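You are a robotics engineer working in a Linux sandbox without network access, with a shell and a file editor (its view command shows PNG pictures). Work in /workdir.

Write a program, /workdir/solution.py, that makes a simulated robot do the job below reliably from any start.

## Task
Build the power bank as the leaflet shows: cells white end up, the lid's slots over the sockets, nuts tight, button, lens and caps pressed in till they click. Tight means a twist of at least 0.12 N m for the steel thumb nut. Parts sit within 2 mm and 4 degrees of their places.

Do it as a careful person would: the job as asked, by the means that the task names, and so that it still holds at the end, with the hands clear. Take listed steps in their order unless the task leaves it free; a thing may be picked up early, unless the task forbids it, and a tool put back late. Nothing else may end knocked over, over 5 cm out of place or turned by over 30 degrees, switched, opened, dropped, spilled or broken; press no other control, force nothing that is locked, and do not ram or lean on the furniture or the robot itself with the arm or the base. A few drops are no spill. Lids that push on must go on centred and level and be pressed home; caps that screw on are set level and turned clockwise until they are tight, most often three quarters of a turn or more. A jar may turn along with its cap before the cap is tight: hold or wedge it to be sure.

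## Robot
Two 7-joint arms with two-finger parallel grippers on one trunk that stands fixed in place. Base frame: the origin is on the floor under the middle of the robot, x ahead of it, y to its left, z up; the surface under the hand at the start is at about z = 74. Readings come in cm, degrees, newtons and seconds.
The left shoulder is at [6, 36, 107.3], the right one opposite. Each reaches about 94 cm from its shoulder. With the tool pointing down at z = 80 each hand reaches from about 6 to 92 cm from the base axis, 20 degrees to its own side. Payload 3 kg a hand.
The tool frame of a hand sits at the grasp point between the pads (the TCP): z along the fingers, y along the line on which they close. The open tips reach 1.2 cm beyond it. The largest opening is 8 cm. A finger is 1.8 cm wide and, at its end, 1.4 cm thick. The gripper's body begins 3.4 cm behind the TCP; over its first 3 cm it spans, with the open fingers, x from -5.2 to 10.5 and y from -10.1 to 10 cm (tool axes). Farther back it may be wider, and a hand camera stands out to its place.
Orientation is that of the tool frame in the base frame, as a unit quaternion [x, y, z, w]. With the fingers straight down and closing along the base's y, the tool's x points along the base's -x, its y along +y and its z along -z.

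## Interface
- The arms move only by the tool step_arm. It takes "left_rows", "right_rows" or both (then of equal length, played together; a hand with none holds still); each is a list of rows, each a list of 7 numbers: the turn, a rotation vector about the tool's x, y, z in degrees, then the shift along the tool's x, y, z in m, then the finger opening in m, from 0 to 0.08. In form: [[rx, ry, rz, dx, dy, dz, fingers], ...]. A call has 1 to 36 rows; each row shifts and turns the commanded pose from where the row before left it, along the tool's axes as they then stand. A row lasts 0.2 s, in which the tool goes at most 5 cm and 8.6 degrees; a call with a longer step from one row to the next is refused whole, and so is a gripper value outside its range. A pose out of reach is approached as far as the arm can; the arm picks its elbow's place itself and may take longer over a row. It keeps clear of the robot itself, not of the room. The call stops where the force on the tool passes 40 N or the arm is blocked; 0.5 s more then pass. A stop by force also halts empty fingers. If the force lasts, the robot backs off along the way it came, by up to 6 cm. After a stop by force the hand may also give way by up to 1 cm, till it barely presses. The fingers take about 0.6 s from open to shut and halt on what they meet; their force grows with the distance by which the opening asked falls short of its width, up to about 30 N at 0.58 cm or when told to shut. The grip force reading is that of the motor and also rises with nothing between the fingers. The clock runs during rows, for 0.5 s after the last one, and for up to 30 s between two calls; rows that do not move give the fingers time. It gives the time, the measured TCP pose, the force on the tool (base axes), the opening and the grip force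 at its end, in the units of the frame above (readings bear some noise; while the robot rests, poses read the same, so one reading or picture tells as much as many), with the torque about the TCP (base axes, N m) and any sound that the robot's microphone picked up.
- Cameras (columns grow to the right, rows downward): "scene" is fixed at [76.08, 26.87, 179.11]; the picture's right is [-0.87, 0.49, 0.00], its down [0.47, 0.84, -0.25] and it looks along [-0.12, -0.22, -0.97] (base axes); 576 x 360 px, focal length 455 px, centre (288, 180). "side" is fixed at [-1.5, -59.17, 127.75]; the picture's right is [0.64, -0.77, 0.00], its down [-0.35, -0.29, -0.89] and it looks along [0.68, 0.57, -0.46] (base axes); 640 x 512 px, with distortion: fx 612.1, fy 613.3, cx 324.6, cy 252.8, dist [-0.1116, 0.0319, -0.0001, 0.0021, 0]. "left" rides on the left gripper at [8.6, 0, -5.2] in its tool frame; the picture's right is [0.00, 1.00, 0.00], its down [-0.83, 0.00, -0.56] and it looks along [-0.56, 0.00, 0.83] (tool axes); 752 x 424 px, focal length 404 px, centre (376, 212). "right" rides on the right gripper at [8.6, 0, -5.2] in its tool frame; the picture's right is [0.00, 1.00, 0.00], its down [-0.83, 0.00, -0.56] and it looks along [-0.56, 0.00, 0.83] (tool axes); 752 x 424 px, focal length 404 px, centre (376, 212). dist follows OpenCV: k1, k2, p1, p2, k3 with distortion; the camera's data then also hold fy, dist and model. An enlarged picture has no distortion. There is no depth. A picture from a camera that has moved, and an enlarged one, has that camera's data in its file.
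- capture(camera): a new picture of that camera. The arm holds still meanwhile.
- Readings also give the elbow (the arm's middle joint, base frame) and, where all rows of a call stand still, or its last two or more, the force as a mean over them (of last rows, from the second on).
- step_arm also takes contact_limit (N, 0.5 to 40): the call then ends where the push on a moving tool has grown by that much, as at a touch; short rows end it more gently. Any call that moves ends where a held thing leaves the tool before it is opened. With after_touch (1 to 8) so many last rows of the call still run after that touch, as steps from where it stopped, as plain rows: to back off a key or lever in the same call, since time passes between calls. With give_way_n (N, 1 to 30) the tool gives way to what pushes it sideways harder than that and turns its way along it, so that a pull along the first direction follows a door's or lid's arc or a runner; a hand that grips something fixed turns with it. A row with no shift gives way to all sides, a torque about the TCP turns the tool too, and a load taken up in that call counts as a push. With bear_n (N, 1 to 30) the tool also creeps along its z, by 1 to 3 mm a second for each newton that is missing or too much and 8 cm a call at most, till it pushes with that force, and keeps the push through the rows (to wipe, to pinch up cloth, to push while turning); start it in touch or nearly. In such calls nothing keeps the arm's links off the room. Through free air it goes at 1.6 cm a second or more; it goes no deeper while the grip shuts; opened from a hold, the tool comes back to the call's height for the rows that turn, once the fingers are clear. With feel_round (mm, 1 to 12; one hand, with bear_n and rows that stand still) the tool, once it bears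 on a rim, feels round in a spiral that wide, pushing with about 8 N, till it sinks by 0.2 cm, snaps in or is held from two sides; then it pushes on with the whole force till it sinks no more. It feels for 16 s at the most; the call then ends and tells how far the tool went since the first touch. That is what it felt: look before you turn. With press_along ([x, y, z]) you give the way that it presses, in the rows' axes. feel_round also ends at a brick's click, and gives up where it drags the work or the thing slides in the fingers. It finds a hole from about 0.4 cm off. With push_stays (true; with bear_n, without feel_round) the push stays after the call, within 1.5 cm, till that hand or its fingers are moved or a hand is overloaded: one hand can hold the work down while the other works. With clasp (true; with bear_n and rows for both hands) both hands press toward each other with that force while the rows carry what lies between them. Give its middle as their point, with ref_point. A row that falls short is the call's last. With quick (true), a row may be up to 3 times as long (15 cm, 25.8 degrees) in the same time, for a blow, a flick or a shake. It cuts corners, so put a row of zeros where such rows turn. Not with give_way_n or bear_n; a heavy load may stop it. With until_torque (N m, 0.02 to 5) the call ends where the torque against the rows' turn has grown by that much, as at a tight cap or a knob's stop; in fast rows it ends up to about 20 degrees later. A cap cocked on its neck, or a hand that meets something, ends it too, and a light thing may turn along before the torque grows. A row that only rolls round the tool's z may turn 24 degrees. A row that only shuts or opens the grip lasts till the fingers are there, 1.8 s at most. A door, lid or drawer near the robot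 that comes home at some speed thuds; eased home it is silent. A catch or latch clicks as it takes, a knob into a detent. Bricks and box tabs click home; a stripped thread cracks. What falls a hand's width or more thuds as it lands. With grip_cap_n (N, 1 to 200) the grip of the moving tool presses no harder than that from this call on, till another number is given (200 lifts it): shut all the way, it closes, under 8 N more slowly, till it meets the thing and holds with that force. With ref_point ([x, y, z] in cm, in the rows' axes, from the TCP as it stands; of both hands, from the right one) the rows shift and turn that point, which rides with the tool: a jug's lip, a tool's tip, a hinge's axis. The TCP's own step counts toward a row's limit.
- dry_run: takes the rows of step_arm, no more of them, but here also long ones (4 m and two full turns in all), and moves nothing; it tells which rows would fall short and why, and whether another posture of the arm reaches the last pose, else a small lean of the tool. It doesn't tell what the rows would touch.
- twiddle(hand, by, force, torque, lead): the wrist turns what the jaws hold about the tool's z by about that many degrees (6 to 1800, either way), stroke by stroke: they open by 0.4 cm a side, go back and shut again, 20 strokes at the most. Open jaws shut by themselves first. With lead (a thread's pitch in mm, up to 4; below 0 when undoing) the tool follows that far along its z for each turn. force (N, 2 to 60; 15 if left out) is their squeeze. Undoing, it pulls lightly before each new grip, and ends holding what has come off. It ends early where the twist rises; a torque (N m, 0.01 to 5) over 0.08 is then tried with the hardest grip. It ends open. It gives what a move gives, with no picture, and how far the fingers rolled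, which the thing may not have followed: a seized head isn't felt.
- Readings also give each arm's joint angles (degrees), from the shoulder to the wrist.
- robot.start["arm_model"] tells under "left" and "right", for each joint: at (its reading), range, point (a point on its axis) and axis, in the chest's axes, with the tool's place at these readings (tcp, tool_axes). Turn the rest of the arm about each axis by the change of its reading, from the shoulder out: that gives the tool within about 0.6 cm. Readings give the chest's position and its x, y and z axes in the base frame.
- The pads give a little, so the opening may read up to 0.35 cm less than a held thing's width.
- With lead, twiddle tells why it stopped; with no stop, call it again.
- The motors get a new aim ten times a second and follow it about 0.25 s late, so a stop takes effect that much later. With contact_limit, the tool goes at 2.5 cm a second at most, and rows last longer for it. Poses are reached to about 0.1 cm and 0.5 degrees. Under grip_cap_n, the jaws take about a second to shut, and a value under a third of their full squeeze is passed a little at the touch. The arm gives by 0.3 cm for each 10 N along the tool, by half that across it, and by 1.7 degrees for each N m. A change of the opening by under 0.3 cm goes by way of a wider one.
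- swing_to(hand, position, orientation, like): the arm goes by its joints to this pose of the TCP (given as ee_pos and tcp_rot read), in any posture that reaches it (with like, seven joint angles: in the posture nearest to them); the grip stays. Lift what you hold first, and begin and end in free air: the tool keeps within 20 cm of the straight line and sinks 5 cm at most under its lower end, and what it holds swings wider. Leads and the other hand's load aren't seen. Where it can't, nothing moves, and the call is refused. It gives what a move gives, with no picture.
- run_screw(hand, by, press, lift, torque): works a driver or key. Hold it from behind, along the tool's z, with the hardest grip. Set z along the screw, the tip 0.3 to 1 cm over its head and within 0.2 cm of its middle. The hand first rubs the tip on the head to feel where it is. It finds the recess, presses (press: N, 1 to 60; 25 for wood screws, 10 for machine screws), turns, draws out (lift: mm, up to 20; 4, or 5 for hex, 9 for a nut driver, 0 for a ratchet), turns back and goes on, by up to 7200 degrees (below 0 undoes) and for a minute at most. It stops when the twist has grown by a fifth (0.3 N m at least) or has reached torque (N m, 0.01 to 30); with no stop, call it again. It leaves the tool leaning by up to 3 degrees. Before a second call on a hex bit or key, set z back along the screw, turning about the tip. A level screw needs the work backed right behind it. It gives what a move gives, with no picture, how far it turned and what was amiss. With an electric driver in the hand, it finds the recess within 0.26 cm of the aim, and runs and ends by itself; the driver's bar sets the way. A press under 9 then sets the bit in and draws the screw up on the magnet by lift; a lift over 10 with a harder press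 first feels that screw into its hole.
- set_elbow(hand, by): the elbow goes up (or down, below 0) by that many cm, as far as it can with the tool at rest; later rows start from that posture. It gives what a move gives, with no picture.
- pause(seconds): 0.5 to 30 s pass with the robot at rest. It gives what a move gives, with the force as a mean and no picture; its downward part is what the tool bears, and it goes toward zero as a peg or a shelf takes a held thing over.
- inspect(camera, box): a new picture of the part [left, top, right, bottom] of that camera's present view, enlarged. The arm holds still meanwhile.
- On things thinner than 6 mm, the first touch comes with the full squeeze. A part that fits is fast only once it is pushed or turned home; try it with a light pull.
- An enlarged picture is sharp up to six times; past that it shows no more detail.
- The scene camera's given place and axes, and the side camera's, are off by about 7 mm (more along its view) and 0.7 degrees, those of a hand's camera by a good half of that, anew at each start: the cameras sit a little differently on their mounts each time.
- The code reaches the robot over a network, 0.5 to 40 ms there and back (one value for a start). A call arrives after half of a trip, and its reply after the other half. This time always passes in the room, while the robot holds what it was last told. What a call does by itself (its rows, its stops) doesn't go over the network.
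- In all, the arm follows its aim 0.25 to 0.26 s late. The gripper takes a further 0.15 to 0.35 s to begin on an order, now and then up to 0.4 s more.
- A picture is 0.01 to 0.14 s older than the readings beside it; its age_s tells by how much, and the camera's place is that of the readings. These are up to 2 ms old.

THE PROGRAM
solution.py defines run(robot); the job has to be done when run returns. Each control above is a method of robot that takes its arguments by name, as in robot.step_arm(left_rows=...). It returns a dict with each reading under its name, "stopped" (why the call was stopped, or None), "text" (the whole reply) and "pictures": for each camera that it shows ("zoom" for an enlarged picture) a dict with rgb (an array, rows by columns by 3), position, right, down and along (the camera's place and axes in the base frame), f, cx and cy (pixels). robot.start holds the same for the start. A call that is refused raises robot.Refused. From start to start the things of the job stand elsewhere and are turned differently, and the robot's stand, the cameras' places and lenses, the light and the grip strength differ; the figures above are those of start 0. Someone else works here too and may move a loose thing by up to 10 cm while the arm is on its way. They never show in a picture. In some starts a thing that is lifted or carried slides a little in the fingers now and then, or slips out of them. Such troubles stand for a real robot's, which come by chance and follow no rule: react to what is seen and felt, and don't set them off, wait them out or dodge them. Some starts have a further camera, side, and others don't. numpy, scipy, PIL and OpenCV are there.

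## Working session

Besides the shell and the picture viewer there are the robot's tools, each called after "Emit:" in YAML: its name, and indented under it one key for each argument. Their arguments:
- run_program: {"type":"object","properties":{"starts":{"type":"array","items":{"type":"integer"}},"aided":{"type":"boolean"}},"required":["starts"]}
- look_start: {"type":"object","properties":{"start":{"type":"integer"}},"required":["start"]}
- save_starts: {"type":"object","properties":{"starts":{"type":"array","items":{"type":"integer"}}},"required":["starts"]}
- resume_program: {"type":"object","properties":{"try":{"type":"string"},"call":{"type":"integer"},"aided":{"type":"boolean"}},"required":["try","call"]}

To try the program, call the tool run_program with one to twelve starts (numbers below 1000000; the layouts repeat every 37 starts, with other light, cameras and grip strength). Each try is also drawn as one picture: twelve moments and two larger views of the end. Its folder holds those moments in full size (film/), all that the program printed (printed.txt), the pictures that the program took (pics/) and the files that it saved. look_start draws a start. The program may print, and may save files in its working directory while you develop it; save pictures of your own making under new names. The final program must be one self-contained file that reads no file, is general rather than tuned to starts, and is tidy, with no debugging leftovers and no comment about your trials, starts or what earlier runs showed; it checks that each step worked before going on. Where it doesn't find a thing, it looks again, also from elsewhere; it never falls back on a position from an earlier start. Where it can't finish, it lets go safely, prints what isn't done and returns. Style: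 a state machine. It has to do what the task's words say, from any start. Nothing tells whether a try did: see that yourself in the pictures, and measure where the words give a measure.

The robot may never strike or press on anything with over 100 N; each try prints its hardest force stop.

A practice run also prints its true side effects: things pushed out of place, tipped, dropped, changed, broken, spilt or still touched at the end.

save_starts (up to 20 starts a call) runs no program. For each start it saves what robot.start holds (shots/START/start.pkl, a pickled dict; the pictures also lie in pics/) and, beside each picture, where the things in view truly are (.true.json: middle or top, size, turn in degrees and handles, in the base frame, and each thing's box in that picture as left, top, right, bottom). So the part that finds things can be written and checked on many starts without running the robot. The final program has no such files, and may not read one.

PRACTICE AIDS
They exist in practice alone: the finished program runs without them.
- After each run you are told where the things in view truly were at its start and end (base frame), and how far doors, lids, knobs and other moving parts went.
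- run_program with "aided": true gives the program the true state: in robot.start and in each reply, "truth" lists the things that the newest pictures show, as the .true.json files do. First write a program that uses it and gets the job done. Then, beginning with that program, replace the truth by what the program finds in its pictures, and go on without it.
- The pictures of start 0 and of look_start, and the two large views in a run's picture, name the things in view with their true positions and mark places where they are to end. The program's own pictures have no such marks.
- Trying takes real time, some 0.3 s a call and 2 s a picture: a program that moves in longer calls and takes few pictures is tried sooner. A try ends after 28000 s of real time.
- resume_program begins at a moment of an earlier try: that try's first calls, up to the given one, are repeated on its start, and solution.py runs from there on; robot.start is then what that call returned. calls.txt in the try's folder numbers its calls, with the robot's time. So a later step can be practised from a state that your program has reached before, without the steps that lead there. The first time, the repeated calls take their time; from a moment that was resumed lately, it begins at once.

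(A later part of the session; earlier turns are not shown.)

```bash
cd /workdir; cat src/a_geometry.py src/e_robot.py src/f_kinds.py
```

```text
import heapq
import itertools
import math
import re
from collections import Counter
from contextlib import suppress
from dataclasses import dataclass, replace
from functools import cache, cached_property, lru_cache, partial

import cv2
import numpy as np
from scipy.optimize import least_squares
from scipy.spatial import ConvexHull
from scipy.spatial.transform import Rotation

cv2.setNumThreads(1)

# ----------------------------------------------------------------------------------------------
# Geometry. Lengths are in cm, angles in degrees, poses are 4 x 4 matrices.
# ----------------------------------------------------------------------------------------------

EX, EY, EZ = np.eye(3)


def unit(v):
    return np.asarray(v, float) / max(math.hypot(*v), 1e-12)


def shift(x=0.0, y=0.0, z=0.0):
    pose = np.eye(4)
    pose[:3, 3] = x, y, z
    return pose


def turn(axis, degrees):
    pose = np.eye(4)
    pose[:3, :3] = cv2.Rodrigues(unit(axis) * math.radians(degrees))[0]
    return pose


def twist(six):
    """The pose made of a shift (three numbers) and a rotation vector (three more)."""
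    pose = shift(*six[:3])
    pose[:3, :3] = cv2.Rodrigues(np.radians(np.asarray(six[3:], float)))[0]
    return pose


def untwist(pose):
    return np.r_[pose[:3, 3], Rotation.from_matrix(pose[:3, :3]).as_rotvec(degrees=True)]


def inverse(pose):
    out = np.eye(4)
    out[:3, :3] = pose[:3, :3].T
    out[:3, 3] = -pose[:3, :3].T @ pose[:3, 3]
    return out


def apply(pose, points):
    return np.asarray(points, float) @ pose[:3, :3].T + pose[:3, 3]


def frame(origin, z, x):
    """The pose at origin whose z axis is z and whose x axis is as near to x as can be."""
    z = unit(z)
    x = unit(np.asarray(x, float) - z * np.dot(x, z))
    pose = shift(*origin)
    pose[:3, :3] = np.array([x, np.cross(z, x), z]).T
    return pose


def placed(pose, origin):
    out = pose.copy()
    out[:3, 3] = origin
    return out


def raised(pose, by):
    return shift(0, 0, by) @ pose


def at_least(pose, height):
    return raised(pose, max(0.0, height - pose[2, 3]))


def flat(x, y, z, yaw):
    return shift(x, y, z) @ turn(EZ, yaw)


def yaw_of(pose):
    return math.degrees(math.atan2(pose[1, 0], pose[0, 0]))


def angle_between(a, b):
    return math.degrees(math.acos(max(-1.0, min(unit(a) @ unit(b), 1.0))))


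def turn_between(a, b):
    return float(np.linalg.norm(untwist(inverse(a) @ b)[3:]))


def wrap(degrees, period=360.0):
    return (degrees + period / 2) % period - period / 2


def distance(a, b):
    return math.dist(a, b)
# ----------------------------------------------------------------------------------------------
# The robot's hands
# ----------------------------------------------------------------------------------------------

DOWN = frame((0, 0, 0), -EZ, -EX)
MAX_ROWS, MAX_OPENING = 36, 8.0
MIN_STRETCH, MAX_STRETCH, MAX_ROLL = 24.0, 71.2, 150.0
UPPER_ARM, FOREARM = 32.66, 39.28


def leaning(direction):
    """The least turn that takes straight down to this direction."""
    return turn(np.cross(-EZ, direction), angle_between(-EZ, direction))


def pointing(origin, direction=-EZ, yaw=0.0):
    """The tool pose with the fingers along direction. At yaw 0 the camera is on the robot's side."""
    return placed(leaning(direction) @ turn(EZ, yaw) @ DOWN, origin)


def tipped(heading, degrees):
    """Straight down, tipped by so many degrees toward a heading."""
    return (turn(EZ, heading) @ turn(EY, -degrees))[:3, :3] @ -EZ


def tool_yaw(pose):
    return yaw_of(inverse(leaning(pose[:3, 2])) @ pose @ inverse(DOWN))


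def row_between(a, b, opening):
    step = untwist(inverse(a) @ b)
    return [*map(float, step[3:]), *map(float, step[:3] / 100), float(np.clip(opening, 0, MAX_OPENING)) / 100]


class Hand:
    def __init__(self, rig, name):
        self.rig, self.name = rig, name
        self.side = 1 if name == "left" else -1
        self.shoulder = np.array([6.0, 36.0 * self.side, 107.3])
        self.read(rig.robot.start)
        picture = rig.robot.start["pictures"][name]
        self.mount = twist([8.645, 0, -5.24, -26.82, -26.82, 87.1])     # the camera's design place, until calibrated
        self.lens = {key: picture[key] for key in ("f", "cx", "cy")}
        self.picture_size = np.array(picture["rgb"].shape[1::-1])
        self.aim, self.opening = self.pose, min(self.width, MAX_OPENING)
        self.barred = []        # poses that the arm has turned out not to reach

    def read(self, reply):
        self.pose = shift(*reply[f"{self.name}_ee_pos"])
        self.pose[:3, :3] = Rotation.from_quat(reply[f"{self.name}_tcp_rot"]).as_matrix()
        self.width = reply[f"{self.name}_width"]
        self.load = -reply[f"{self.name}_ft_force"][2]
        self.joints = reply[f"{self.name}_joint angles"]

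    def heading(self, point):
        return math.degrees(math.atan2(point[1] - self.shoulder[1], point[0] - self.shoulder[0]))

    def roll(self, pose):
        """How far the wrist is rolled from the middle of its range at this pose."""
        return wrap(tool_yaw(pose) - self.heading(pose[:3, 3]) + 45 * self.side)

    def wrist(self, pose):
        """The middle of the wrist joint at this pose."""
        flange = pose[:3, 3] - 20.8 * pose[:3, 2]
        inward = self.shoulder - flange
        return flange + 8.8 * unit(inward - (inward @ pose[:3, 2]) * pose[:3, 2])

    def stretch(self, pose):
        return distance(self.wrist(pose), self.shoulder)

    def reaches(self, pose):
        return (MIN_STRETCH < self.stretch(pose) < MAX_STRETCH and abs(self.roll(pose)) < MAX_ROLL
                and not any(distance(pose[:2, 3], other[:2, 3]) < 2.5 and turn_between(pose, other) < 22 for other in self.barred))

    def posture(self, pose):
        """About the joint angles that put the tool at this pose with the elbow upright."""
        def corner(a, b, opposite):
            return math.degrees(math.acos(np.clip((a * a + b * b - opposite * opposite) / (2 * a * b), -1, 1)))

        wrist, span = self.wrist(pose), self.stretch(pose)
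        heading = self.heading(wrist)
        shoulder = angle_between(wrist - self.shoulder, EZ) - corner(UPPER_ARM, span, FOREARM) - 14.6
        elbow = 206.8 - corner(UPPER_ARM, FOREARM, span)
        lean = 90 - angle_between(pose[:3, 2], turn(EZ, heading)[:3, 0])
        return [-self.side * heading, shoulder, 0.0, elbow, 0.0, 180 - shoulder - elbow - lean, self.side * self.roll(pose) - 45]

    def past_tangle(self, poses):
        """The first pose of a way past where the upper arm is upright, for rows wind the shoulder up there; or None."""
        upright = [k for k, pose in enumerate(poses) if self.posture(pose)[1] < 8]
        if abs(self.joints[2]) > 65 or (upright and distance(poses[0][:2, 3], poses[-1][:2, 3]) > 6):
            return poses[min(max(upright, default=0) + 1, len(poses) - 1)]
        return None

    def swing(self, goal):
        """Goes to the goal by the joints, into a plain posture, if it can. Returns why it was stopped, or None."""
        try:
            reply = self.rig.call("swing_to", hand=self.name, position=goal[:3, 3].tolist(), like=self.posture(goal),
                                  orientation=Rotation.from_matrix(goal[:3, :3]).as_quat().tolist())
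        except self.rig.robot.Refused:
            return None
        self.aim = self.pose if reply["stopped"] else goal
        return reply["stopped"]

    def line(self, start, goal, pace=4.8, degrees=8.0):
        """Poses along a straight way, with the wrist rolling inside its range."""
        yaws = [self.roll(p) + self.heading(p[:3, 3]) - 45 * self.side for p in (start, goal)]
        if abs(wrap(yaws[1] - yaws[0])) < 15:
            yaws[1] = yaws[0] + wrap(yaws[1] - yaws[0])
        leans = [untwist(leaning(p[:3, 2]))[3:] for p in (start, goal)]
        swing = abs(yaws[1] - yaws[0]) + distance(*leans)
        count = max(1, math.ceil(distance(start[:3, 3], goal[:3, 3]) / pace - 1e-6), math.ceil(swing / degrees))
        return [placed(twist([0, 0, 0, *(leans[0] + t * (leans[1] - leans[0]))])
                       @ turn(EZ, yaws[0] + t * (yaws[1] - yaws[0])) @ DOWN,
                       start[:3, 3] + t * (goal[:3, 3] - start[:3, 3])) for t in np.arange(1, count + 1) / count]

    def way(self, *goals, **pace):
        poses = [self.aim]
        for goal in goals:
            poses += self.line(poses[-1], goal, **pace)
        return poses[1:]

    def move(self, *goals, opening=None, rest=1, pace=4.8, **options):
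        """Goes through the goals and rests some rows. Returns why it was stopped, or None."""
        if opening is not None:
            self.opening = opening
        poses = self.way(*goals, pace=pace)
        return self.rig.play({self: poses + [poses[-1] if poses else self.aim] * rest}, **options)

    def settle(self, goal, point=(0, 0, 0), within=0.05, **options):
        """Goes to the goal, and corrects the aim till a point of the tool is where it should be."""
        stopped = self.move(goal, rest=2, **options)
        for share in (0.85, 0.5, 0.4, 0.4):
            miss = apply(self.pose, point) - apply(goal, point)
            if stopped or np.abs(miss).max() < within or np.abs(miss).max() > 1:
                break
            self.aim = shift(*(share * miss)) @ self.aim
            stopped = self.move(goal, **options)
        return stopped

    def bear(self, force, *goals, **options):
        """Goes through the goals, or stands, while it presses straight down."""
        return self.move(*goals, bear_n=force, press_along=(-self.aim[2, :3]).tolist(), **options)

    def grip(self, force):
        self.move(opening=0, grip_cap_n=force)

    def twiddle(self, degrees, torque):
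        """Turns a nut down its thread. Returns whether the twist rose to the torque."""
        reply = self.rig.call("twiddle", hand=self.name, by=degrees, force=30, torque=torque, lead=THREAD_PITCH)
        self.aim, self.opening = self.pose, self.width
        return "rose to the torque" in reply["text"]

    def can_go(self, *goals):
        poses = [self.aim, *self.way(*goals, pace=25, degrees=30)]
        rows = [row_between(a, b, self.opening) for a, b in zip(poses, poses[1:])]
        return "every row is in reach" in self.rig.robot.dry_run(**{f"{self.name}_rows": rows})["text"]

    def seeing(self, target, away, direction=-EZ, yaw=0.0):
        """The tool pose from which the camera looks at the target from so far away."""
        camera = pointing((0, 0, 0), direction, yaw) @ self.mount
        return pointing(np.asarray(target) - away * camera[:3, 2] - camera[:3, 3], direction, yaw)

    def picture(self, box=None):
        if box is None:
            picture = self.rig.robot.capture(camera=self.name)["pictures"][self.name]
        else:
            picture = self.rig.robot.inspect(camera=self.name, box=[int(b) for b in box])["pictures"]["zoom"]
        return View(picture, self.pose, self.mount, [(finger_solids(self.width), self.pose)])

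    def zoom(self, points, margin_cm=0.0):
        """A picture enlarged so that it just holds the points."""
        seen = apply(inverse(self.pose @ self.mount), np.atleast_2d(points))
        pixels = [self.lens["cx"], self.lens["cy"]] + self.lens["f"] * seen[:, :2] / np.maximum(seen[:, 2:], 1)
        half = np.ptp(pixels, axis=0) / 2 + margin_cm * self.lens["f"] / max(seen[:, 2].mean(), 1)
        half = np.clip((half / self.picture_size).max(), 1 / 12, 1 / 2) * self.picture_size
        middle = np.clip((pixels.min(0) + pixels.max(0)) / 2, half, self.picture_size - half)
        return self.picture(np.r_[middle - half, middle + half])


class Rig:
    def __init__(self, robot):
        self.robot = robot
        self.clicks = self.drops = 0        # how often something was heard to snap in, and felt to leave the fingers
        self.left, self.right = self.hands = [Hand(self, "left"), Hand(self, "right")]

    def other(self, hand):
        return self.right if hand is self.left else self.left

    def call(self, control, **arguments):
        reply = getattr(self.robot, control)(**arguments)
        for hand in self.hands:
            hand.read(reply)
        self.clicks += bool(re.search("heard:.*(snap|click)", reply["text"]))
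        self.drops += "left the tool" in reply["text"]
        return reply

    def play(self, ways, **options):
        """Plays a list of poses for one hand or for both. Returns why it was stopped, or None."""
        count = max(map(len, ways.values()))
        for first in range(0, count, MAX_ROWS):
            rows = {}
            for hand, way in ways.items():
                poses = [hand.aim] + (way + way[-1:] * (count - len(way)))[first:first + MAX_ROWS]
                rows[f"{hand.name}_rows"] = [row_between(a, b, hand.opening) for a, b in zip(poses, poses[1:])]
                hand.aim = poses[-1]
            stopped = self.call("step_arm", **rows, **options)["stopped"]
            if not stopped and "bear_n" not in options and any(distance(h.aim[:3, 3], h.pose[:3, 3]) > 2 for h in ways):
                stopped = "the arm fell short"
            if stopped or "bear_n" in options:
                for hand in ways:
                    kept_turn = "row's line" in str(stopped) and turn_between(hand.aim, hand.pose) < 0.8
                    hand.aim = placed(hand.aim, hand.pose[:3, 3]) if kept_turn else hand.pose
            if stopped:
                return stopped
        return None


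# ----------------------------------------------------------------------------------------------
# The kinds of part: how each looks, how it can lie and how it can be held
# ----------------------------------------------------------------------------------------------

UPRIGHT, INVERTED, ON_SIDE, KEELED, ON_END = np.eye(4), turn(EX, 180), turn(EX, 90), turn(EX, 56), turn(EY, 90)
SLIGHT_TILTS = (0, 7, -7, 15, -15)
TILTS = (*SLIGHT_TILTS, 28, -28, 40, -40)
STEEP_TILTS = (56, -56, 72, -72, 90, -90)


@dataclass(eq=False)
class Hold:
    grip: np.ndarray        # the tool's pose in the part's frame
    width: float
    cost: float
    seats: bool = False     # whether the part may be put in its place from this hold
    lay: np.ndarray = None  # given for a rough hold: the way in which the part lay

    @property
    def rough(self):
        """Whether the part may have turned in the fingers, so that it can only be set down again."""
        return self.lay is not None


def holds(tips, width, tilt=0, spin=0, cost=0.0, seats=False):
    """The fingertips' middle at a point, closing along y (before the spin), tilted from straight down.

    There are two such holds, with the camera on either side.
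    """
    grip = turn(EZ, spin) @ shift(*tips) @ turn(EY, -tilt) @ DOWN @ shift(0, 0, -FINGER_TIP)
    return [Hold(grip @ turn(EZ, roll), width, cost, seats) for roll in (0, 180)]


def from_above(lowest, width, tilts=(0,), along=0.0, cost=0.0, seats=(0,), spin=0):
    """Holds in which the fingers reach down to a height. Tilted pads are set so that their lower corner grips."""
    found = []
    for tilt in tilts:
        angle = abs(tilt)
        corner = FINGER_HALF_WIDTH * math.cos(math.radians(angle))
        forward = min(0.015 * angle, corner) if angle <= 45 else corner + 0.45 * (angle - 45) / 45
        found += holds((along + math.copysign(forward, tilt), 0, lowest + FINGER_HALF_WIDTH * math.sin(math.radians(angle))),
                       width, tilt, spin, cost + min(angle, 45) / 25 + abs(along) / 4, tilt in seats)
    return found


def from_below(highest, width, tilts=(0,), along=0.0, cost=0.0, spin=0):
    return [Hold(INVERTED @ hold.grip, width, hold.cost)
            for hold in from_above(-highest, width, tilts, along, cost, spin=spin)]


def by_the_neck(length, width, cost=0.0, spin=0):
    """Holds on the narrow lower end of a nut or a plug."""
    return [hold for tilts, along, gap in ((TILTS, 0, 0.1), (STEEP_TILTS, 0, 0.01), ((0,), 0.35, 0.1), ((0,), -0.35, 0.1))
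            for hold in from_below(length - gap, width, tilts, along, cost + abs(along) / 2, spin)]


def by_the_head(lowest, width, seats=TILTS, cost=0.0, spin=0):
    """Holds on the wide upper end. The shallow ones leave more room for another hand."""
    shallow = from_above(lowest + 0.2, width, (0, 28, -28, 40, -40), 0, cost + 1.5, (), spin)
    return shallow + [hold for tilts, along in ((TILTS + STEEP_TILTS, 0), ((0,), 0.35), ((0,), -0.35))
                      for hold in from_above(lowest, width, tilts, along, cost + abs(along), seats, spin)]


def charger_holds():
    """Pinches on the charging board's edges, and spans across its face."""
    def turned(rotation, found):
        return [replace(hold, grip=shift(0, 0, 3) @ rotation @ hold.grip, seats=False) for hold in found]

    slants = (0, 15, -15, 28, -28)
    found = [hold for along in (0, 1.2, -1.2) for hold in from_above(5.28, 0.15, slants, along, abs(along), slants)]
    for angle, along in itertools.product((90, 180), (0, 1.7, -1.7)):
        found += turned(turn(EY, angle), from_above(2.15, 0.15, (0, 28, -28, 50, -50), along, 0.5))
    for (angle, width), along in itertools.product(((0, 6.0), (90, 5.78)), (0, 1.9, -1.9)):
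        found += turned(turn(EY, angle) @ ON_SIDE, from_above(-0.38, width, (0, 15, -15), along, 0.5 + angle / 90))
    return found


@dataclass(eq=False)
class Kind:
    name: str
    shape: Shape
    count: int
    colour: tuple           # Lab
    colour_spread: tuple
    symmetry: int           # the least turn about its z after which it is the same
    rests: list             # the ways in which it can lie
    parks: list             # those in which it stays when it is put down
    holds: list
    reversible: bool = False    # whether it is the same upside down

    @property
    def middle(self):
        return self.shape.ball[0]

    @cached_property
    def size(self):
        return float(np.ptp(self.shape.skin, axis=0).max())

    @cached_property
    def breadth(self):
        return float(np.ptp(self.shape.skin, axis=0)[:2].min() if self.size > 2 else self.size)

    @property
    def small(self):
        return self.size < 2

    @cached_property
    def turns(self):
        turns = [turn(EZ, angle) for angle in range(0, 360, self.symmetry)]
        return turns + [self.end_for_end @ t for t in turns if self.reversible]

    @cached_property
    def end_for_end(self):
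        return shift(0, 0, 2 * self.middle[2]) @ INVERTED

    @cached_property
    def mistakes(self):
        """The turns that change it, though they leave its outline much the same."""
        skin, found = self.shape.skin, [UPRIGHT]
        pivot = shift(*self.middle[:2], skin[:, 2].mean())
        for rotation in [] if self.small else Rotation.create_group("O").as_matrix():
            turned = pivot @ frame((0, 0, 0), rotation[:, 2], rotation[:, 0]) @ inverse(pivot)
            alike = np.abs(np.ptp(apply(turned, skin), axis=0) - np.ptp(skin, axis=0)).max() < 0.3
            if alike and all(turn_between(known @ t, turned) > 1 for known in found for t in self.turns):
                found.append(turned)
        return found[1:]

    @cached_property
    def attitudes(self):
        """Turns spread over all the ways in which its outline can be turned, finest for the heading of a slender part."""
        extent = np.ptp(self.shape.skin, axis=0)
        step, spin_step, first = (7.5, 30, ON_END if extent.argmax() == 0 else UPRIGHT) if self.size > 3 * np.median(extent) \
            else (15, 15, UPRIGHT) if self.small else (11.25, 12, UPRIGHT)
        return [turn(EZ, heading) @ turn(EY, pitch) @ turn(EZ, spin) @ first for pitch in np.arange(0, 181 if self.small else 91, step)
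                for heading in np.linspace(0, 360, max(1, round(360 / step * math.sin(math.radians(pitch)))), endpoint=False)
                for spin in range(0, min(self.symmetry, 180), spin_step)]

    def yaws(self, rest, step):
        """The headings in which it looks different when it lies that way."""
        period = self.symmetry if abs(rest[2, 2]) > 0.999 else 360
        return np.linspace(0, period, max(1, round(period / step)) if period > ROUND else 1, endpoint=False)

    def resting(self, rest, x, y, level, yaw=0.0):
        """The pose in which it lies that way on a level, with its middle over x and y."""
        pose = rest @ shift(*-self.middle)
        return flat(x, y, level - apply(pose, self.shape.skin)[:, 2].min(), yaw) @ pose

    def likeness(self, colours):
        return np.exp(-0.5 * (((colours - np.float32(self.colour)) / np.float32(self.colour_spread)) ** 2).sum(-1))


ROUND = 15
BOTH_WAYS, ALL_WAYS = [UPRIGHT, INVERTED], [UPRIGHT, INVERTED, ON_SIDE, KEELED]
CELL = Kind("cell", cell_shape(), 8, (50, -30, 18), (25, 10, 10), ROUND, [UPRIGHT, ON_SIDE], [UPRIGHT],
            from_above(4.8, 1.82, (*TILTS, 50, -50), seats=SLIGHT_TILTS) + from_above(5.35, 1.82, cost=0.8)
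            + from_below(1.7, 1.82, TILTS, cost=0.5)
            + [hold for z in (1.0, 2.2, 3.2, 4.6, 5.5) for slant in (0, 15, -15, 30, -30, -43)
               for hold in holds((0.78 - FINGER_HALF_WIDTH * math.sin(math.radians(abs(slant))), 0, z), 1.82, 90 + slant,
                                 cost=1.0 + abs(z - 3) / 5)])
CHARGER = Kind("charging board", charger_shape(), 1, (31, 10, -29), (18, 7, 10), 180, [UPRIGHT, ON_SIDE], [], charger_holds())
BAR = Kind("contact bar", bar_shape(), 2, (41, 42, 23), (18, 10, 9), 180, BOTH_WAYS, BOTH_WAYS,
           [hold for along in (0, 1.2, -1.2, 2.3, -2.3, 3.2, -3.2) for tilts in [(0, 14, -14, 28, -28)]
            for hold in from_above(0.15, 2.2, tilts, along) + from_below(0.72, 2.2, tilts, along)
            + from_above(0.35, 2.2, along=along, cost=0.3)])
SOCKET_BOARD = Kind("socket board", socket_board_shape(), 1, (36, -24, 11), (12, 7, 7), 360, BOTH_WAYS, [],
                    from_above(-0.6, 5.0) + from_above(0.3, 3.0, (0, 15, -15), cost=1.5, spin=90)
                    + [hold for along in (2.3, -2.3) for hold in from_below(0.6, 5.0, (0, 15, -15), along)])
SLEEVE = Kind("sleeve", sleeve_shape(), 1, (30, 0, -19), (18, 6, 8), 180, [UPRIGHT, ON_SIDE, ON_END], [UPRIGHT],
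              from_above(5.6, 5.97, TILTS, seats=SLIGHT_TILTS)
              + [hold for wall, spin in ((2.9, 0), (4.7, 90)) for tilt in TILTS
                 for hold in holds((0, wall, 6.2), 0.2, tilt, spin, 1.5 + abs(tilt) / 25)], reversible=True)
LID = Kind("lid", lid_shape(), 1, (58, 0, -4), (12, 4, 4), 360, BOTH_WAYS, BOTH_WAYS,
           from_above(-0.4, 6.0) + [hold for along in (0, 2.2, -2.2) for hold in
                                    from_above(0.12, 6.0, (0, 15, -15), along, 0.6) + from_below(0.58, 6.0, along=along)])
NUT = Kind("nut", nut_shape(), 2, (72, 0, 0), (30, 5, 5), ROUND, ALL_WAYS, BOTH_WAYS,
           from_above(0.2, 1.8, TILTS) + from_above(0.55, 1.8, cost=0.3) + by_the_head(0.55, 1.8, (), 0.5)
           + by_the_neck(0.38, 1.12))
BUTTON = Kind("button", plug_shape(0.346, 0.647, 1.35, 0.6), 1, (45, 33, 42), (20, 10, 12), ROUND, ALL_WAYS, [INVERTED],
              by_the_head(0.69, 1.3) + by_the_neck(0.59, 0.69))
LENS = Kind("lens", plug_shape(0.498, 0.8, 1.5, 0.57), 1, (75, -1, 7), (22, 5, 5), ROUND, ALL_WAYS, BOTH_WAYS,
            by_the_head(0.69, 1.6) + by_the_neck(0.59, 1.0))
CAP = Kind("cap", cap_shape(), 2, (16, 0, 0), (12, 7, 7), 180, [*ALL_WAYS, ON_END], BOTH_WAYS,
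           by_the_head(0.72, 0.97) + by_the_head(0.72, 1.58, cost=0.6, spin=90)
           + by_the_neck(0.637, 0.46) + by_the_neck(0.637, 1.22, 0.3, 90))
KINDS = [CELL, CHARGER, BAR, SOCKET_BOARD, SLEEVE, LID, NUT, BUTTON, LENS, CAP]
PLUGS = [BUTTON, LENS, CAP]


@dataclass(eq=False)
class Part:
    kind: Kind
    pose: np.ndarray
    score: float = 0.0          # the share of its edges that were seen
    evidence: float = 0.0       # how many more of them than chance would give
    sure: bool = False          # whether it is known well enough to be gripped
    leeway: float = 0.0         # how much farther than usual it may be from that pose
    doomed: bool = None         # whether the finished bank would leave no room to grip it, once that is worked out

    @property
    def body(self):
        return self.kind.shape, self.pose

    @property
    def middle(self):
        return apply(self.pose, self.kind.middle)

    @property
    def skin(self):
        return apply(self.pose, self.kind.shape.skin)

    @property
    def foot(self):
        return np.r_[self.middle[:2], self.skin[:, 2].min()]

    def sits_at(self, place, height=0.17, lean=3.5):
        """Whether it has this pose, or one that is the same by its symmetry, as exactly as the job asks."""
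        off = self.middle - apply(place, self.kind.middle)
        pose = min((self.pose @ t for t in self.kind.turns), key=lambda pose: turn_between(pose, place))
        return (np.abs(off[:2]).max() < 0.135 + 0.01 * lean and -0.17 - 0.13 * self.kind.small < off[2] < height
                and angle_between(pose[:3, 2], place[:3, 2]) < lean and turn_between(pose, place) < lean + 5.5)

    def hidden(self, eye, things):
        """The share of it that these things hide from an eye."""
        points = self.skin[::1 + len(self.kind.shape.skin) // 40]
        return 1 - in_sight(points + 0.25 * EZ, eye, things, 0.2).mean()
```

```bash
cd /workdir; cat src/h_room.py src/i_plan.py
```

```text
# ----------------------------------------------------------------------------------------------
# Room for the hands. Nothing on the table overhangs, so a map of heights tells where a hand fits,
# and a hand that fits can come and go straight from above.
# ----------------------------------------------------------------------------------------------

CLEAR_HEIGHT, LOW_HEIGHT = TABLE + 12.5, TABLE + 8.5    # above all that stands on the table, and above every loose part


class Relief:
    def __init__(self, things, centre, radius, pitch):
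        self.pitch, self.count = pitch, round(2 * radius / pitch)
        self.corner = np.asarray(centre[:2], float) - radius
        heights = np.zeros((self.count, self.count), np.float32)
        for shape, pose in things:
            if distance(apply(pose, shape.ball[0])[:2], centre[:2]) < 1.5 * radius + shape.ball[1]:
                for solid, corners in zip(shape.solids, shape.corners):
                    self.add(heights, solid, apply(pose, corners), pose)
        self.widened = {0: heights}

    def add(self, heights, solid, corners, pose):
        outline = cv2.convexHull(np.round((corners[:, :2] - self.corner) / self.pitch * 16).astype(np.int32))
        low = np.clip(outline.min((0, 1)) // 16 - 1, 0, self.count)
        high = np.clip(outline.max((0, 1)) // 16 + 2, 0, self.count)
        if (high > low).all():
            mask = cv2.fillConvexPoly(np.zeros((high - low)[::-1], np.uint8), outline - np.int32(16 * low), 1, shift=4)
            rows, columns = np.nonzero(mask) + low[::-1, None]
            normals = solid[0] @ pose[:3, :3].T
            up = normals[:, 2] > 0.05
            places = np.c_[columns, rows] * self.pitch + self.corner
            tops = ((solid[1] + normals @ pose[:3, 3])[up] - places @ normals[up, :2].T) / normals[up, 2]
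            heights[rows, columns] = np.maximum(heights[rows, columns], np.minimum(tops.min(1), corners[:, 2].max()) - TABLE)

    def intrusion(self, points, margin):
        """How far the points would have to rise to be clear of all that is within the margin of them."""
        cells = round(margin / self.pitch)
        if cells not in self.widened:
            self.widened[cells] = cv2.dilate(self.widened[0],
                                             cv2.getStructuringElement(cv2.MORPH_ELLIPSE, (2 * cells + 1,) * 2))
        index = np.clip((points[..., :2] - self.corner) / self.pitch + 0.5, 0, self.count - 1).astype(int)
        return (self.widened[cells][index[..., 1], index[..., 0]] + TABLE - points[..., 2]).max(-1)

    def shortfall(self, points, floor):
        """How far the points would have to rise to be well clear of it all, and above the floor."""
        return max(2 + self.intrusion(points, 2), floor - points[:, 2].min())


def table_relief(things):
    return Relief(things, (60, 0), 85, 0.25)


def gripper_shape():
    """The gripper's body, the box on its back, the camera on its bracket, and the wrist with its lead and handle."""
    shape = Shape().block(0, 0, -7.3, -3.4, 4.2, 20.4).block(0, 0, -10.3, -7.3, 6.2, 20.4).block(-3.7, 0, -9, -4.4, 3.2, 3.8)
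    shape.block(9.1, 0, -8.5, -4.7, 3.4, 4.6).block(5.2, 0, -10, -7.2, 4.4, 2)
    return shape.barrel(0, 0, -25, -10.3, 4.8).block(0, -7.6, -12.8, -7, 1.4, 6.2).block(0, 6, -14.8, -10.6, 7.2, 6.4)


GRIPPER = gripper_shape()
GRIPPER_POINTS = np.vstack([GRIPPER.skin[np.unique(np.round(GRIPPER.skin / 0.9), axis=0, return_index=True)[1]],
                            GRIPPER.skin[GRIPPER.skin[:, 2] > -4.8]])
WRIST_BALL = 7.0 * np.array([unit(p) for p in itertools.product((-1, 0, 1), (-1, 0, 1), (-1, -0.4, 0)) if any(p)])


@cache
def finger_points(width, opening):
    """Points on the room that the fingers, which widen from their tips, sweep between two openings (tool's frame)."""
    square = [(a, b) for a in np.linspace(-1, 1, 7) for b in np.linspace(0, 1, 8)]
    rim = [(a, b) for a, b in square if abs(a) == 1 or b in (0, 1)]
    points = np.array([(a * (FINGER_HALF_WIDTH + 0.045 * up),
                        width / 2 + b * ((opening - width) / 2 + min(FINGER_THICKNESS + 0.31 * up, 2.65)), FINGER_TIP - up)
                       for up in np.arange(0, 4.7, 0.33) for a, b in (rim if up else square)])
    return np.vstack([points, points * [1, -1, 1]])


@cache
def finger_room(width, opening):
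    left, right = np.split(finger_points(width, opening), 2)
    return Shape().hull(left).hull(right)


def grippers_clash(link, a, b):
    """Whether two grippers would touch. `link` is b's pose in a's frame; a and b are their (width, opening)."""
    for pose, own, other in ((link, a, b), (inverse(link), b, a)):
        fingers = np.vstack([apply(pose @ shift(0, 0, -back), finger_points(*other)) for back in (0, 1.5)])
        body = apply(pose, GRIPPER_POINTS)
        if (finger_room(*own).holds_any(fingers, 0.05) or GRIPPER.holds_any(np.vstack([fingers, body]), 0.8)
                or finger_room(*own).holds_any(body, 0.8)):
            return True
    return False


def body_points(hand, pose):
    """Points on a hand's gripper and wrist at this pose."""
    return np.vstack([apply(pose, GRIPPER_POINTS), hand.wrist(pose) + WRIST_BALL])


# ----------------------------------------------------------------------------------------------
# The leaflet's steps, and the search for the cheapest run of moves that gets a part to its place
# ----------------------------------------------------------------------------------------------

@dataclass(eq=False)
class Step:
    kind: Kind
    place: tuple        # in the base's frame
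    entry: float        # how far over its place the part begins to fit closely
    drop: float         # from how far over its place it may be let go
    stand: float        # how far over its place it may be when it meets something, and still be rightly entered


LID_SEAT = 8.87
BANK_ROOM = Shape().block(0, 0, 0, 12, 9.8, 6.2)
STEPS = [
    *(Step(CELL, (k * CELL_PITCH, y, 1.1), 1.5, 1.3, 0.5) for y in (ROW_Y, -ROW_Y) for k in (-1.5, 1.5, -0.5, 0.5)),
    Step(CHARGER, (0, 0, 1.1), 2.05, 1.45, 0.5),
    *(Step(BAR, (0, y, 7.03), 0.8, 0.85, 0.3) for y in (ROW_Y, -ROW_Y)),
    Step(SOCKET_BOARD, (0, 0, 7.89), 2.4, 1.3, 0.5),
    Step(SLEEVE, (0, 0, 1.1), 7.0, 0.1, 0.18),
    Step(LID, (0, 0, LID_SEAT), 1.45, 0.75, 0.3),
    *(Step(NUT, (x, 0, LID_SEAT + 0.72), 0.75, 0.3, 0.64) for x in (-STUD_X, STUD_X)),
    Step(BUTTON, (-1.3, 1.7, 9.13), 0.5, 0.15, 0.24),
    Step(LENS, (1.3, 1.7, 9.03), 0.6, 0.15, 0.3),
    *(Step(CAP, (x, -1.7, 9.1), 0.52, 0.15, 0.24) for x in (-1.3, 1.3)),
]
FITS = [(0.7, 0.35, 0.0), (0.45, 0.15, 0.7), (0.22, 0.08, 2.0)]     # a finger's gap, its margin, and their cost
SHUT = [(0.0, 0.12, 0.0)]
BODY_MARGINS = [(1.0, 0.0), (0.5, 1.5), (0.25, 4.0)]                # the gripper's margin, and its cost
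MAX_TILT, MAX_SLOPE, MAX_LEAN = 52, 20, 10
HAND_OVER_COST, PUT_DOWN_COST, SNATCH_COST, DRAG_COST = 4.0, 3.0, 14.0, 32.0
AWKWARD = 25.0          # the cost from which it may pay to move a neighbour away first
MEETING_POINT = np.array([52.0, -2.0, TABLE + 14])


@dataclass(eq=False)
class Held:
    hand: Hand
    kind: Kind
    hold: Hold

    @property
    def part(self):
        return Part(self.kind, self.hand.pose @ inverse(self.hold.grip))


@dataclass(eq=False)
class Move:
    name: str
    cost: float
    hand: Hand
    tool: np.ndarray        # the hand's pose at the moment that matters
    opening: float
    part: Part              # and the part's
    result: object          # a Held, a loose Part, or None where the plan ends
    rise: float = 0.0       # how far over that pose the fingers have to stay
    slide: np.ndarray = None
    hold: Hold = None       # the one that it was planned with


def hover_over(tool):
    """The pose over this one at which the fingers are above every loose thing."""
    return raised(tool, max(4.0, TABLE + 10.2 - tool[2, 3]))


def leaned_out(hand, tool):
    """The pose turned a little about the fingertips so that the arm reaches it more easily."""
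    tips = apply(tool, (0, 0, FINGER_TIP))
    angle = min(2.7 * (hand.stretch(tool) - MAX_STRETCH + 1.2), MAX_LEAN)
    return shift(*tips) @ leaning(tipped(hand.heading(tips), angle)) @ shift(*-tips) @ tool


class Site:
    """The surroundings of a point on the table."""

    def __init__(self, things, centre, radius=12):
        self.things = things
        self.fine, self.coarse = Relief(things, centre, radius, 0.05), Relief(things, centre, radius + 28, 0.25)

    def stance(self, hand, tool, width, drop=0.0, fits=FITS):
        """The best (cost, opening, rise) with which a hand fits at a pose, or at most `drop` over it. None if it can't."""
        fingers = []
        for gap, margin, cost in fits:
            opening = min(width + 2 * gap, MAX_OPENING)
            rise = max(self.fine.intrusion(apply(tool, finger_points(width, opening)), margin) + 0.1, 0.0)
            fingers += [(cost, opening, rise)] * int(rise <= drop)
            if not rise:
                break
        body = body_points(hand, tool) if fingers else None
        for margin, extra in BODY_MARGINS if fingers else []:
            if (least := self.coarse.intrusion(body, margin) + 0.15) <= drop:
                return min((cost + extra + 2.5 * max(rise, least), opening, max(rise, least)) for cost, opening, rise in fingers)
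        return None


def cheapest(moves):
    return min(filter(None, moves), key=lambda move: move.cost, default=None)


class Planner:
    """Plans for parts of one kind: to a step's place or, with no step, out of the way to a bare patch of the table."""

    def __init__(self, rig, things, kind, step=None, place=None):
        self.rig, self.things, self.kind, self.step, self.place = rig, things, kind, step, place
        self.site, self.seat = cache(self.site), cache(self.seat)

    def site(self, part, radius=12):
        """The surroundings of a loose part, or with None those of the step's place."""
        if part is None:
            return Site(self.things, self.place[:3, 3])
        return Site([thing for thing in self.things if thing[1] is not part.pose], part.middle, radius)

    def strain(self, hand, tool, max_slope=MAX_SLOPE):
        """How awkward a pose near the table is for a hand, or None if it won't do."""
        tilt, slope = angle_between(tool[:3, 2], -EZ), abs(90 - angle_between(tool[:3, 1], EZ))
        if tilt > MAX_TILT or slope > max_slope or not hand.reaches(tool):
            return None
        return tilt / 30 + slope / 10 + 0.25 * max(0.0, hand.stretch(tool) - 66) + abs(hand.roll(tool)) / 200

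    def at(self, name, site, hand, hold, part, pose, result, drop=0.0):
        """The move in which a hand has this hold on a part at a pose, or None."""
        tool = pose @ hold.grip
        if tool[2, 2] > -0.5:
            return None
        if name == "pick" and hand.stretch(tool) > MAX_STRETCH - 1.2:
            tool = leaned_out(hand, tool)
        strain = self.strain(hand, tool, MAX_SLOPE * (1 + hold.rough))
        if strain is None or not (stance := site.stance(hand, tool, hold.width, drop)):
            return None
        cost, opening, rise = stance
        if name == "pick" and rise:
            tool, rise = raised(tool, rise), 0.0
            result = Held(hand, self.kind, replace(hold, grip=inverse(pose) @ tool))
        return Move(name, strain + cost, hand, tool, opening, part or Part(self.kind, pose), result, rise, hold=hold)

    def pick(self, part, hand, hold):
        site, held, best = self.site(part), Held(hand, self.kind, hold), None
        drop = 0.3 if abs(part.pose[2, 2]) < 0.9 else 0.0
        moves = filter(None, (self.at("pick", site, hand, hold, part, part.pose @ t, held, drop) for t in self.kind.turns))
        for move in sorted(moves, key=lambda move: move.cost):
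            if best is None or move.cost + hold.cost < best.cost:
                move.cost += hold.cost + 3 * part.hidden((hover_over(move.tool) @ hand.mount)[:3, 3], site.things)
                best = cheapest([best, move])
        return best

    def easy_to_pick(self, part, limit):
        return any((move := self.pick(part, hand, hold)) and move.cost < limit
                   for hold in sorted(self.kind.holds, key=lambda hold: hold.cost) if hold.cost < limit
                   for hand in self.rig.hands)

    def seat(self, hand, hold, target=None):
        if not self.step or not hold.seats:
            return None
        poses = [self.place @ t for t in self.kind.turns] if target is None else [target.pose]
        drop = self.step.drop + (0 if hold in self.kind.holds else 0.25)     # a hold as it turned out gets some leeway
        return cheapest(self.at("carry", self.site(None), hand, hold, None, pose, None, drop) for pose in poses)

    @cached_property
    def relief(self):
        return table_relief(self.things)

    @cached_property
    def free_site(self):
        """The middle of the widest bare patch of table that both hands reach, and its surroundings."""
        relief, spots = self.relief, np.array(list(itertools.product(range(40, 66), range(-26, 22))), float)
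        column, row = np.round((spots - relief.corner) / relief.pitch).astype(int).T
        low, tall = (cv2.distanceTransform(np.uint8(relief.widened[0] < height), cv2.DIST_L2, 5)[row, column] * relief.pitch
                     for height in (0.1, 3.5))
        room = 2 * np.minimum(low, 4.5 + self.kind.size / 2) + np.minimum(tall, 14)
        spot = spots[np.argmax(room - 0.1 * np.linalg.norm(spots - (52, -4), axis=1))]
        return spot, Site(self.things, spot)

    def put_down(self, held, rest):
        spot, site = self.free_site
        steady, rough = any(rest is park for park in self.kind.parks), held.hold.rough
        parts = [Part(self.kind, self.kind.resting(rest, *spot, TABLE, yaw), 1.0, sure=steady, leeway=0.25 * self.kind.size * rough)
                 for yaw in range(0, 360, 15)]
        move = cheapest(self.at("put_down", site, held.hand, held.hold, part, part.pose, part if self.step and not rough else None,
                                0.6 if rough else 0.15) for part in parts if site.fine.intrusion(part.skin, 1.0) < 0.05)
        if move:
            move.cost += PUT_DOWN_COST + 2 * (not steady)
        return move

    def hand_over(self, held, hold):
        giver, taker = held.hand, self.rig.other(held.hand)
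        own, other = ((round(h.width, 2), min(h.width + 1.2, MAX_OPENING)) for h in (held.hold, hold))
        grips = [grip for t in self.kind.turns if (grip := t @ hold.grip)[:3, 2] @ held.hold.grip[:3, 2] < 0.05]
        grips.sort(key=lambda grip: 2 * grip[:3, 2] @ held.hold.grip[:3, 2] - grip[:3, 0] @ held.hold.grip[:3, 0])
        for grip in grips[:5:2] if len(grips) > 4 else grips:
            if not grippers_clash(inverse(held.hold.grip) @ grip, own, other):
                apart = angle_between(grip[:3, 2], held.hold.grip[:3, 2])
                across = giver.side * (grip[:3, 2] - held.hold.grip[:3, 2])
                level = frame(MEETING_POINT, EY, -EX) @ inverse(frame(self.kind.middle, across, held.hold.grip[:3, 0]))
                moves = []
                for angle in range(0, 360, 15):
                    pose = shift(*MEETING_POINT) @ turn(EY, angle) @ shift(*-MEETING_POINT) @ level
                    tools = [(giver, pose @ held.hold.grip), (taker, pose @ grip)]
                    if all(tool[2, 2] < 0.15 and abs(tool[0, 2]) < 0.6 and abs(hand.roll(tool)) < 130 for hand, tool in tools):
                        rise = max(0.0, *(self.relief.shortfall(body_points(hand, tool @ shift(0, 0, -back)), LOW_HEIGHT)
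                                          for hand, tool in tools for back in (0, 11)))
                        if all(hand.reaches(raised(tool, rise)) for hand, tool in tools):
                            cost = sum(abs(tool_yaw(tool)) / 150 + abs(tool[0, 2]) for _, tool in tools) + (180 - apart) / 60
                            moves.append(Move("hand_over", HAND_OVER_COST + hold.cost + cost + rise / 20, taker, raised(pose @ grip, rise),
                                              other[1], Part(self.kind, raised(pose, rise)), Held(taker, self.kind, hold), hold=hold))
                if moves:
                    return cheapest(moves)
        return None

    def snatch(self, part, site=None, step=15, tilts=TILTS):
        """The best way to get hold of a part anyhow, square to it or not, so as to take it to the bare patch."""
        site, skin, options = site or self.site(part), part.skin, []
        closings = [turn(EZ, yaw_of(part.pose) + yaw)[:3, 1] for yaw in range(0, 180, step)]
        closings += [axis for axis in part.pose[:3, :3].T if 0.05 < abs(axis[2]) < 0.6]
        for closing, share in itertools.product(closings, (0, 0.2, -0.2) if self.kind.small else (0, 0.18, -0.18, 0.33, -0.33)):
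            level = frame(part.middle, EZ - closing[2] * closing, np.cross(closing, EZ)) @ shift(share * self.kind.size)
            points = apply(inverse(level), skin)
            points = points[np.abs(points[:, 0]) < FINGER_HALF_WIDTH + 0.1]
            if not len(points) or points[:, 0].min() > -0.3 or points[:, 0].max() < 0.3:
                continue
            _, ys, zs = points[points[:, 2] > points[:, 2].max() - 2.4 + 2.5 * abs(closing[2])].T
            faces = zs[ys < ys.min() + 0.15], zs[ys > ys.max() - 0.15]
            width, height = round(np.ptp(ys), 1), min(face.min() + 0.6 * np.ptp(face) for face in faces)
            between = inverse(part.pose) @ level @ shift(0, (ys.min() + ys.max()) / 2, height)
            skew = min(angle_between(way * closing, axis) for axis in part.pose[:3, :3].T for way in (1, -1))
            extra = SNATCH_COST + 3 * abs(share) + 0.04 * skew * (self.kind.symmetry > ROUND) + 0.3 * max(width - self.kind.breadth, 0)
            if width < (2.5 * self.kind.breadth if self.kind.small or self.kind is BAR else MAX_OPENING - 0.5):
                options += [Hold(between @ plain.grip, width, plain.cost + extra, lay=placed(part.pose, 0))
                            for plain in from_above(-0.38, width, tilts)]
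        best = None
        for hold, hand in itertools.product(sorted(options, key=lambda hold: hold.cost), self.rig.hands):
            held = Held(hand, self.kind, hold)
            if (best is None or hold.cost < best.cost) and (move := self.at("pick", site, hand, hold, part, part.pose, held, 0.36)):
                move.cost += hold.cost
                best = cheapest([best, move])
        return best

    def presses(self, site, part):
        """Poses in which a hand can rest its shut fingertips on a part, as (cost, hand, pose, lever), best first."""
        found = []
        outward = min(self.rig.hands, key=lambda hand: distance(hand.shoulder, part.middle)).heading(part.middle)
        leans = [-EZ, *(tipped(outward + heading, tilt) for tilt in (12, 24, 36, 48) for heading in range(0, 360, 45)),
                 *(tipped(outward + heading, tilt) for tilt in (30, 39, 42, 45, 51) for heading in (-10, 0, 10))]
        levers = [part.pose[:3, :2] @ spot for spot in itertools.product((0, 1.5, -1.5, 3, -3), (0, 0.65, -0.65))] \
            if self.kind is BAR else [np.zeros(3)]
        points = [np.r_[(part.middle + lever)[:2], top_of([part.body], (part.middle + lever)[None])[0]] for lever in levers]
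        for direction, yaw in itertools.product(leans, range(0, 360, 45)):
            tool = pointing((0, 0, 0), direction, yaw + (yaw_of(part.pose) if direction[2] == -1 else outward))
            tips = apply(tool, finger_points(0.0, 0.0))
            lowest = tips[tips[:, 2] < tips[:, 2].min() + 0.02].mean(0)
            for hand, (lever, point) in itertools.product(self.rig.hands, zip(levers, points)):
                if (strain := self.strain(hand, pose := placed(tool, point - lowest))) is not None:
                    found.append((strain + 0.3 * math.hypot(*lever) + 2 * abs(lever @ part.pose[:3, 1]), hand, pose, lever))
        fitting = (press for press in sorted(found, key=lambda press: press[0]) if site.stance(*press[1:3], 0.0, fits=SHUT))
        return list(itertools.islice(fitting, 60))

    def drag(self, part):
        """Slides a flat part under the fingertips toward where it can be gripped, one or two straight legs away."""
        site, skin = self.site(part, 26), part.skin
        presses = self.presses(site, part)
        stuck = max(site.fine.intrusion(skin, 0), 0) + 0.1
        rest = max(self.kind.rests, key=lambda rest: rest[2, :3] @ part.pose[2, :3])
        heading = yaw_of(part.pose @ inverse(rest))

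        def legs(start, step, lengths):
            for way in (turn(EZ, heading + angle)[:3, 0] for angle in range(0, 360, step)):
                free = itertools.takewhile(lambda t: site.fine.intrusion(skin + start + t * way, 0) < stuck, np.arange(0.5, 20, 0.5))
                yield from (t * way for t in free if t in lengths)

        @cache
        def ending(x, y):
            end = Part(self.kind, self.kind.resting(rest, part.middle[0] + x, part.middle[1] + y, TABLE, heading))
            move = site.fine.intrusion(end.skin, 0.7) < 0.05 and self.snatch(end, site, 45, (0, 28, -28))
            return move.cost - SNATCH_COST if move else math.inf

        @cache
        def sliding(*slide):
            for cost, hand, tool, _ in sorted(presses, key=lambda press: press[0] - 0.2 * press[3] @ unit(slide)):
                if all(hand.reaches(pose) and site.stance(hand, pose, 0.0, fits=SHUT)
                       for pose in (shift(*(t * np.array(slide))) @ tool for t in (1, 0.6, 0.3))):
                    return Move("drag", DRAG_COST + cost, hand, tool, 0.0, part, None, slide=np.array(slide))
            return None

        firsts = [np.zeros(3), *legs(np.zeros(3), 45, (3, 6, 9))] if presses else []
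        ways = [(0.15 * (np.linalg.norm(first) + np.linalg.norm(second)) + first.any(), first if first.any() else second, first + second)
                for first in firsts for second in legs(first, 15, (3, 4.5, 6, 9, 12, 15, 18))]
        least, best = math.inf, None
        for effort, slide, whole in sorted(ways, key=lambda way: way[0]):
            if effort < least and (cost := effort + ending(*np.round(whole[:2] / 1.5) * 1.5)) < least and (move := sliding(*slide)):
                least, best = cost, move
        return best

    def outlook(self, node):
        """A lower bound of what it still costs to get a part in."""
        if node is None:
            return 0.0
        move = isinstance(node, Held) and self.seat(node.hand, node.hold)
        return min(move.cost if move else math.inf, self.least + PUT_DOWN_COST * isinstance(node, Held))

    @cached_property
    def plainest_seat(self):
        holds = sorted(self.kind.holds, key=lambda hold: hold.cost)
        return cheapest(self.seat(hand, hold) for hold in holds for hand in self.rig.hands)

    @property
    def least(self):
        return self.plainest_seat.cost if self.plainest_seat else 0.0

    def options(self, node):
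        """What may follow on a node, as (its least cost, what it leads to, the function that works it out)."""
        if isinstance(node, Part):
            for hand, hold in itertools.product(self.rig.hands, self.kind.holds):
                yield hold.cost + self.outlook(Held(hand, self.kind, hold)), (hand, hold), partial(self.pick, node, hand, hold)
            if any(pose is node.pose for _, pose in self.things):
                yield SNATCH_COST + PUT_DOWN_COST + self.least, node, partial(self.snatch, node)
                yield DRAG_COST, None, partial(self.drag, node)
        elif node.hold.rough:
            yield PUT_DOWN_COST + self.least, None, partial(self.put_down, node, node.hold.lay)
        else:
            yield 0.0, None, partial(self.seat, node.hand, node.hold)
            for k, rest in enumerate(self.kind.rests):
                yield PUT_DOWN_COST + self.least, k if self.step else None, partial(self.put_down, node, rest)
            for hold in self.kind.holds:
                held = Held(self.rig.other(node.hand), self.kind, hold)
                yield HAND_OVER_COST + hold.cost + self.outlook(held), (held.hand, hold), partial(self.hand_over, node, hold)

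    def route(self, starts):
        """The cheapest moves from one of these nodes (loose parts, or a held one) to the place, or None."""
        queue, reached, order = [], set(), itertools.count()

        def offer(node, spent, moves):
            for bound, key, work_out in self.options(node):
                heapq.heappush(queue, (spent + bound, next(order), spent, moves, key, work_out))

        for start in starts:
            offer(start, 0.0, [])
        while queue:
            _, _, spent, moves, key, work_out = heapq.heappop(queue)
            if key in reached:
                continue
            if work_out is None and key is None:
                return moves
            if work_out is None:
                reached.add(key)
                offer(moves[-1].result, spent, moves)
            elif move := work_out():
                spent += move.cost
                heapq.heappush(queue, (spent + self.outlook(move.result), next(order), spent, [*moves, move], key, None))
        return None


def next_route(rig, bench, steps, datum, held):
    """The moves to make next: those of the first step, unless a part lies on the bank or would be hemmed in by it."""
    def planner(kind, without=None):
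        things = bench.things(but=without)
        if kind is steps[0].kind:
            return Planner(rig, things, kind, steps[0], datum @ shift(*steps[0].place))
        return Planner(rig, things, kind)

    def route_for(parts):
        def cost(route):
            return sum(move.cost for move in route) if route else math.inf

        best = planner(parts[0].kind).route(parts)
        gaps = {other: min(distance(other.middle, part.middle) for part in parts)
                for other in bench.loose if other not in parts and other.kind.parks}
        for other in sorted(gaps, key=gaps.get)[:3] if cost(best) > AWKWARD else []:
            if gaps[other] < 15 and (then := cost(planner(parts[0].kind, other).route(parts))) < cost(best) - PUT_DOWN_COST:
                if cost(aside := Planner(rig, bench.things(), other.kind).route([other])) + then < cost(best):
                    return aside
        return best

    def doomed(part):
        before = list(itertools.takewhile(lambda step: step.kind is not part.kind, steps))
        if part.doomed is None:
            later = [other.body for other in bench.loose if KINDS.index(other.kind) >= KINDS.index(part.kind)]
            bank = [(step.kind.shape, datum @ shift(*step.place)) for step in before]
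            part.doomed = (distance(part.middle[:2], datum[:2, 3]) < 22 and (part.kind.small or part.kind is BAR)
                           and not Planner(rig, bench.fixed() + bank + later, part.kind).easy_to_pick(part, 4.5))
        return part.doomed and any(not step.kind.small for step in before)

    if held:
        return planner(held.kind).route([held])
    on_bank = [part for part in bench.loose if BANK_ROOM.holds_any(apply(inverse(datum), part.skin), 0)]
    rescues = (route_for([part]) for part in itertools.chain(on_bank, filter(doomed, bench.loose)))
    return next(filter(None, rescues), None) or route_for([part for part in bench.loose if part.kind is steps[0].kind])
```

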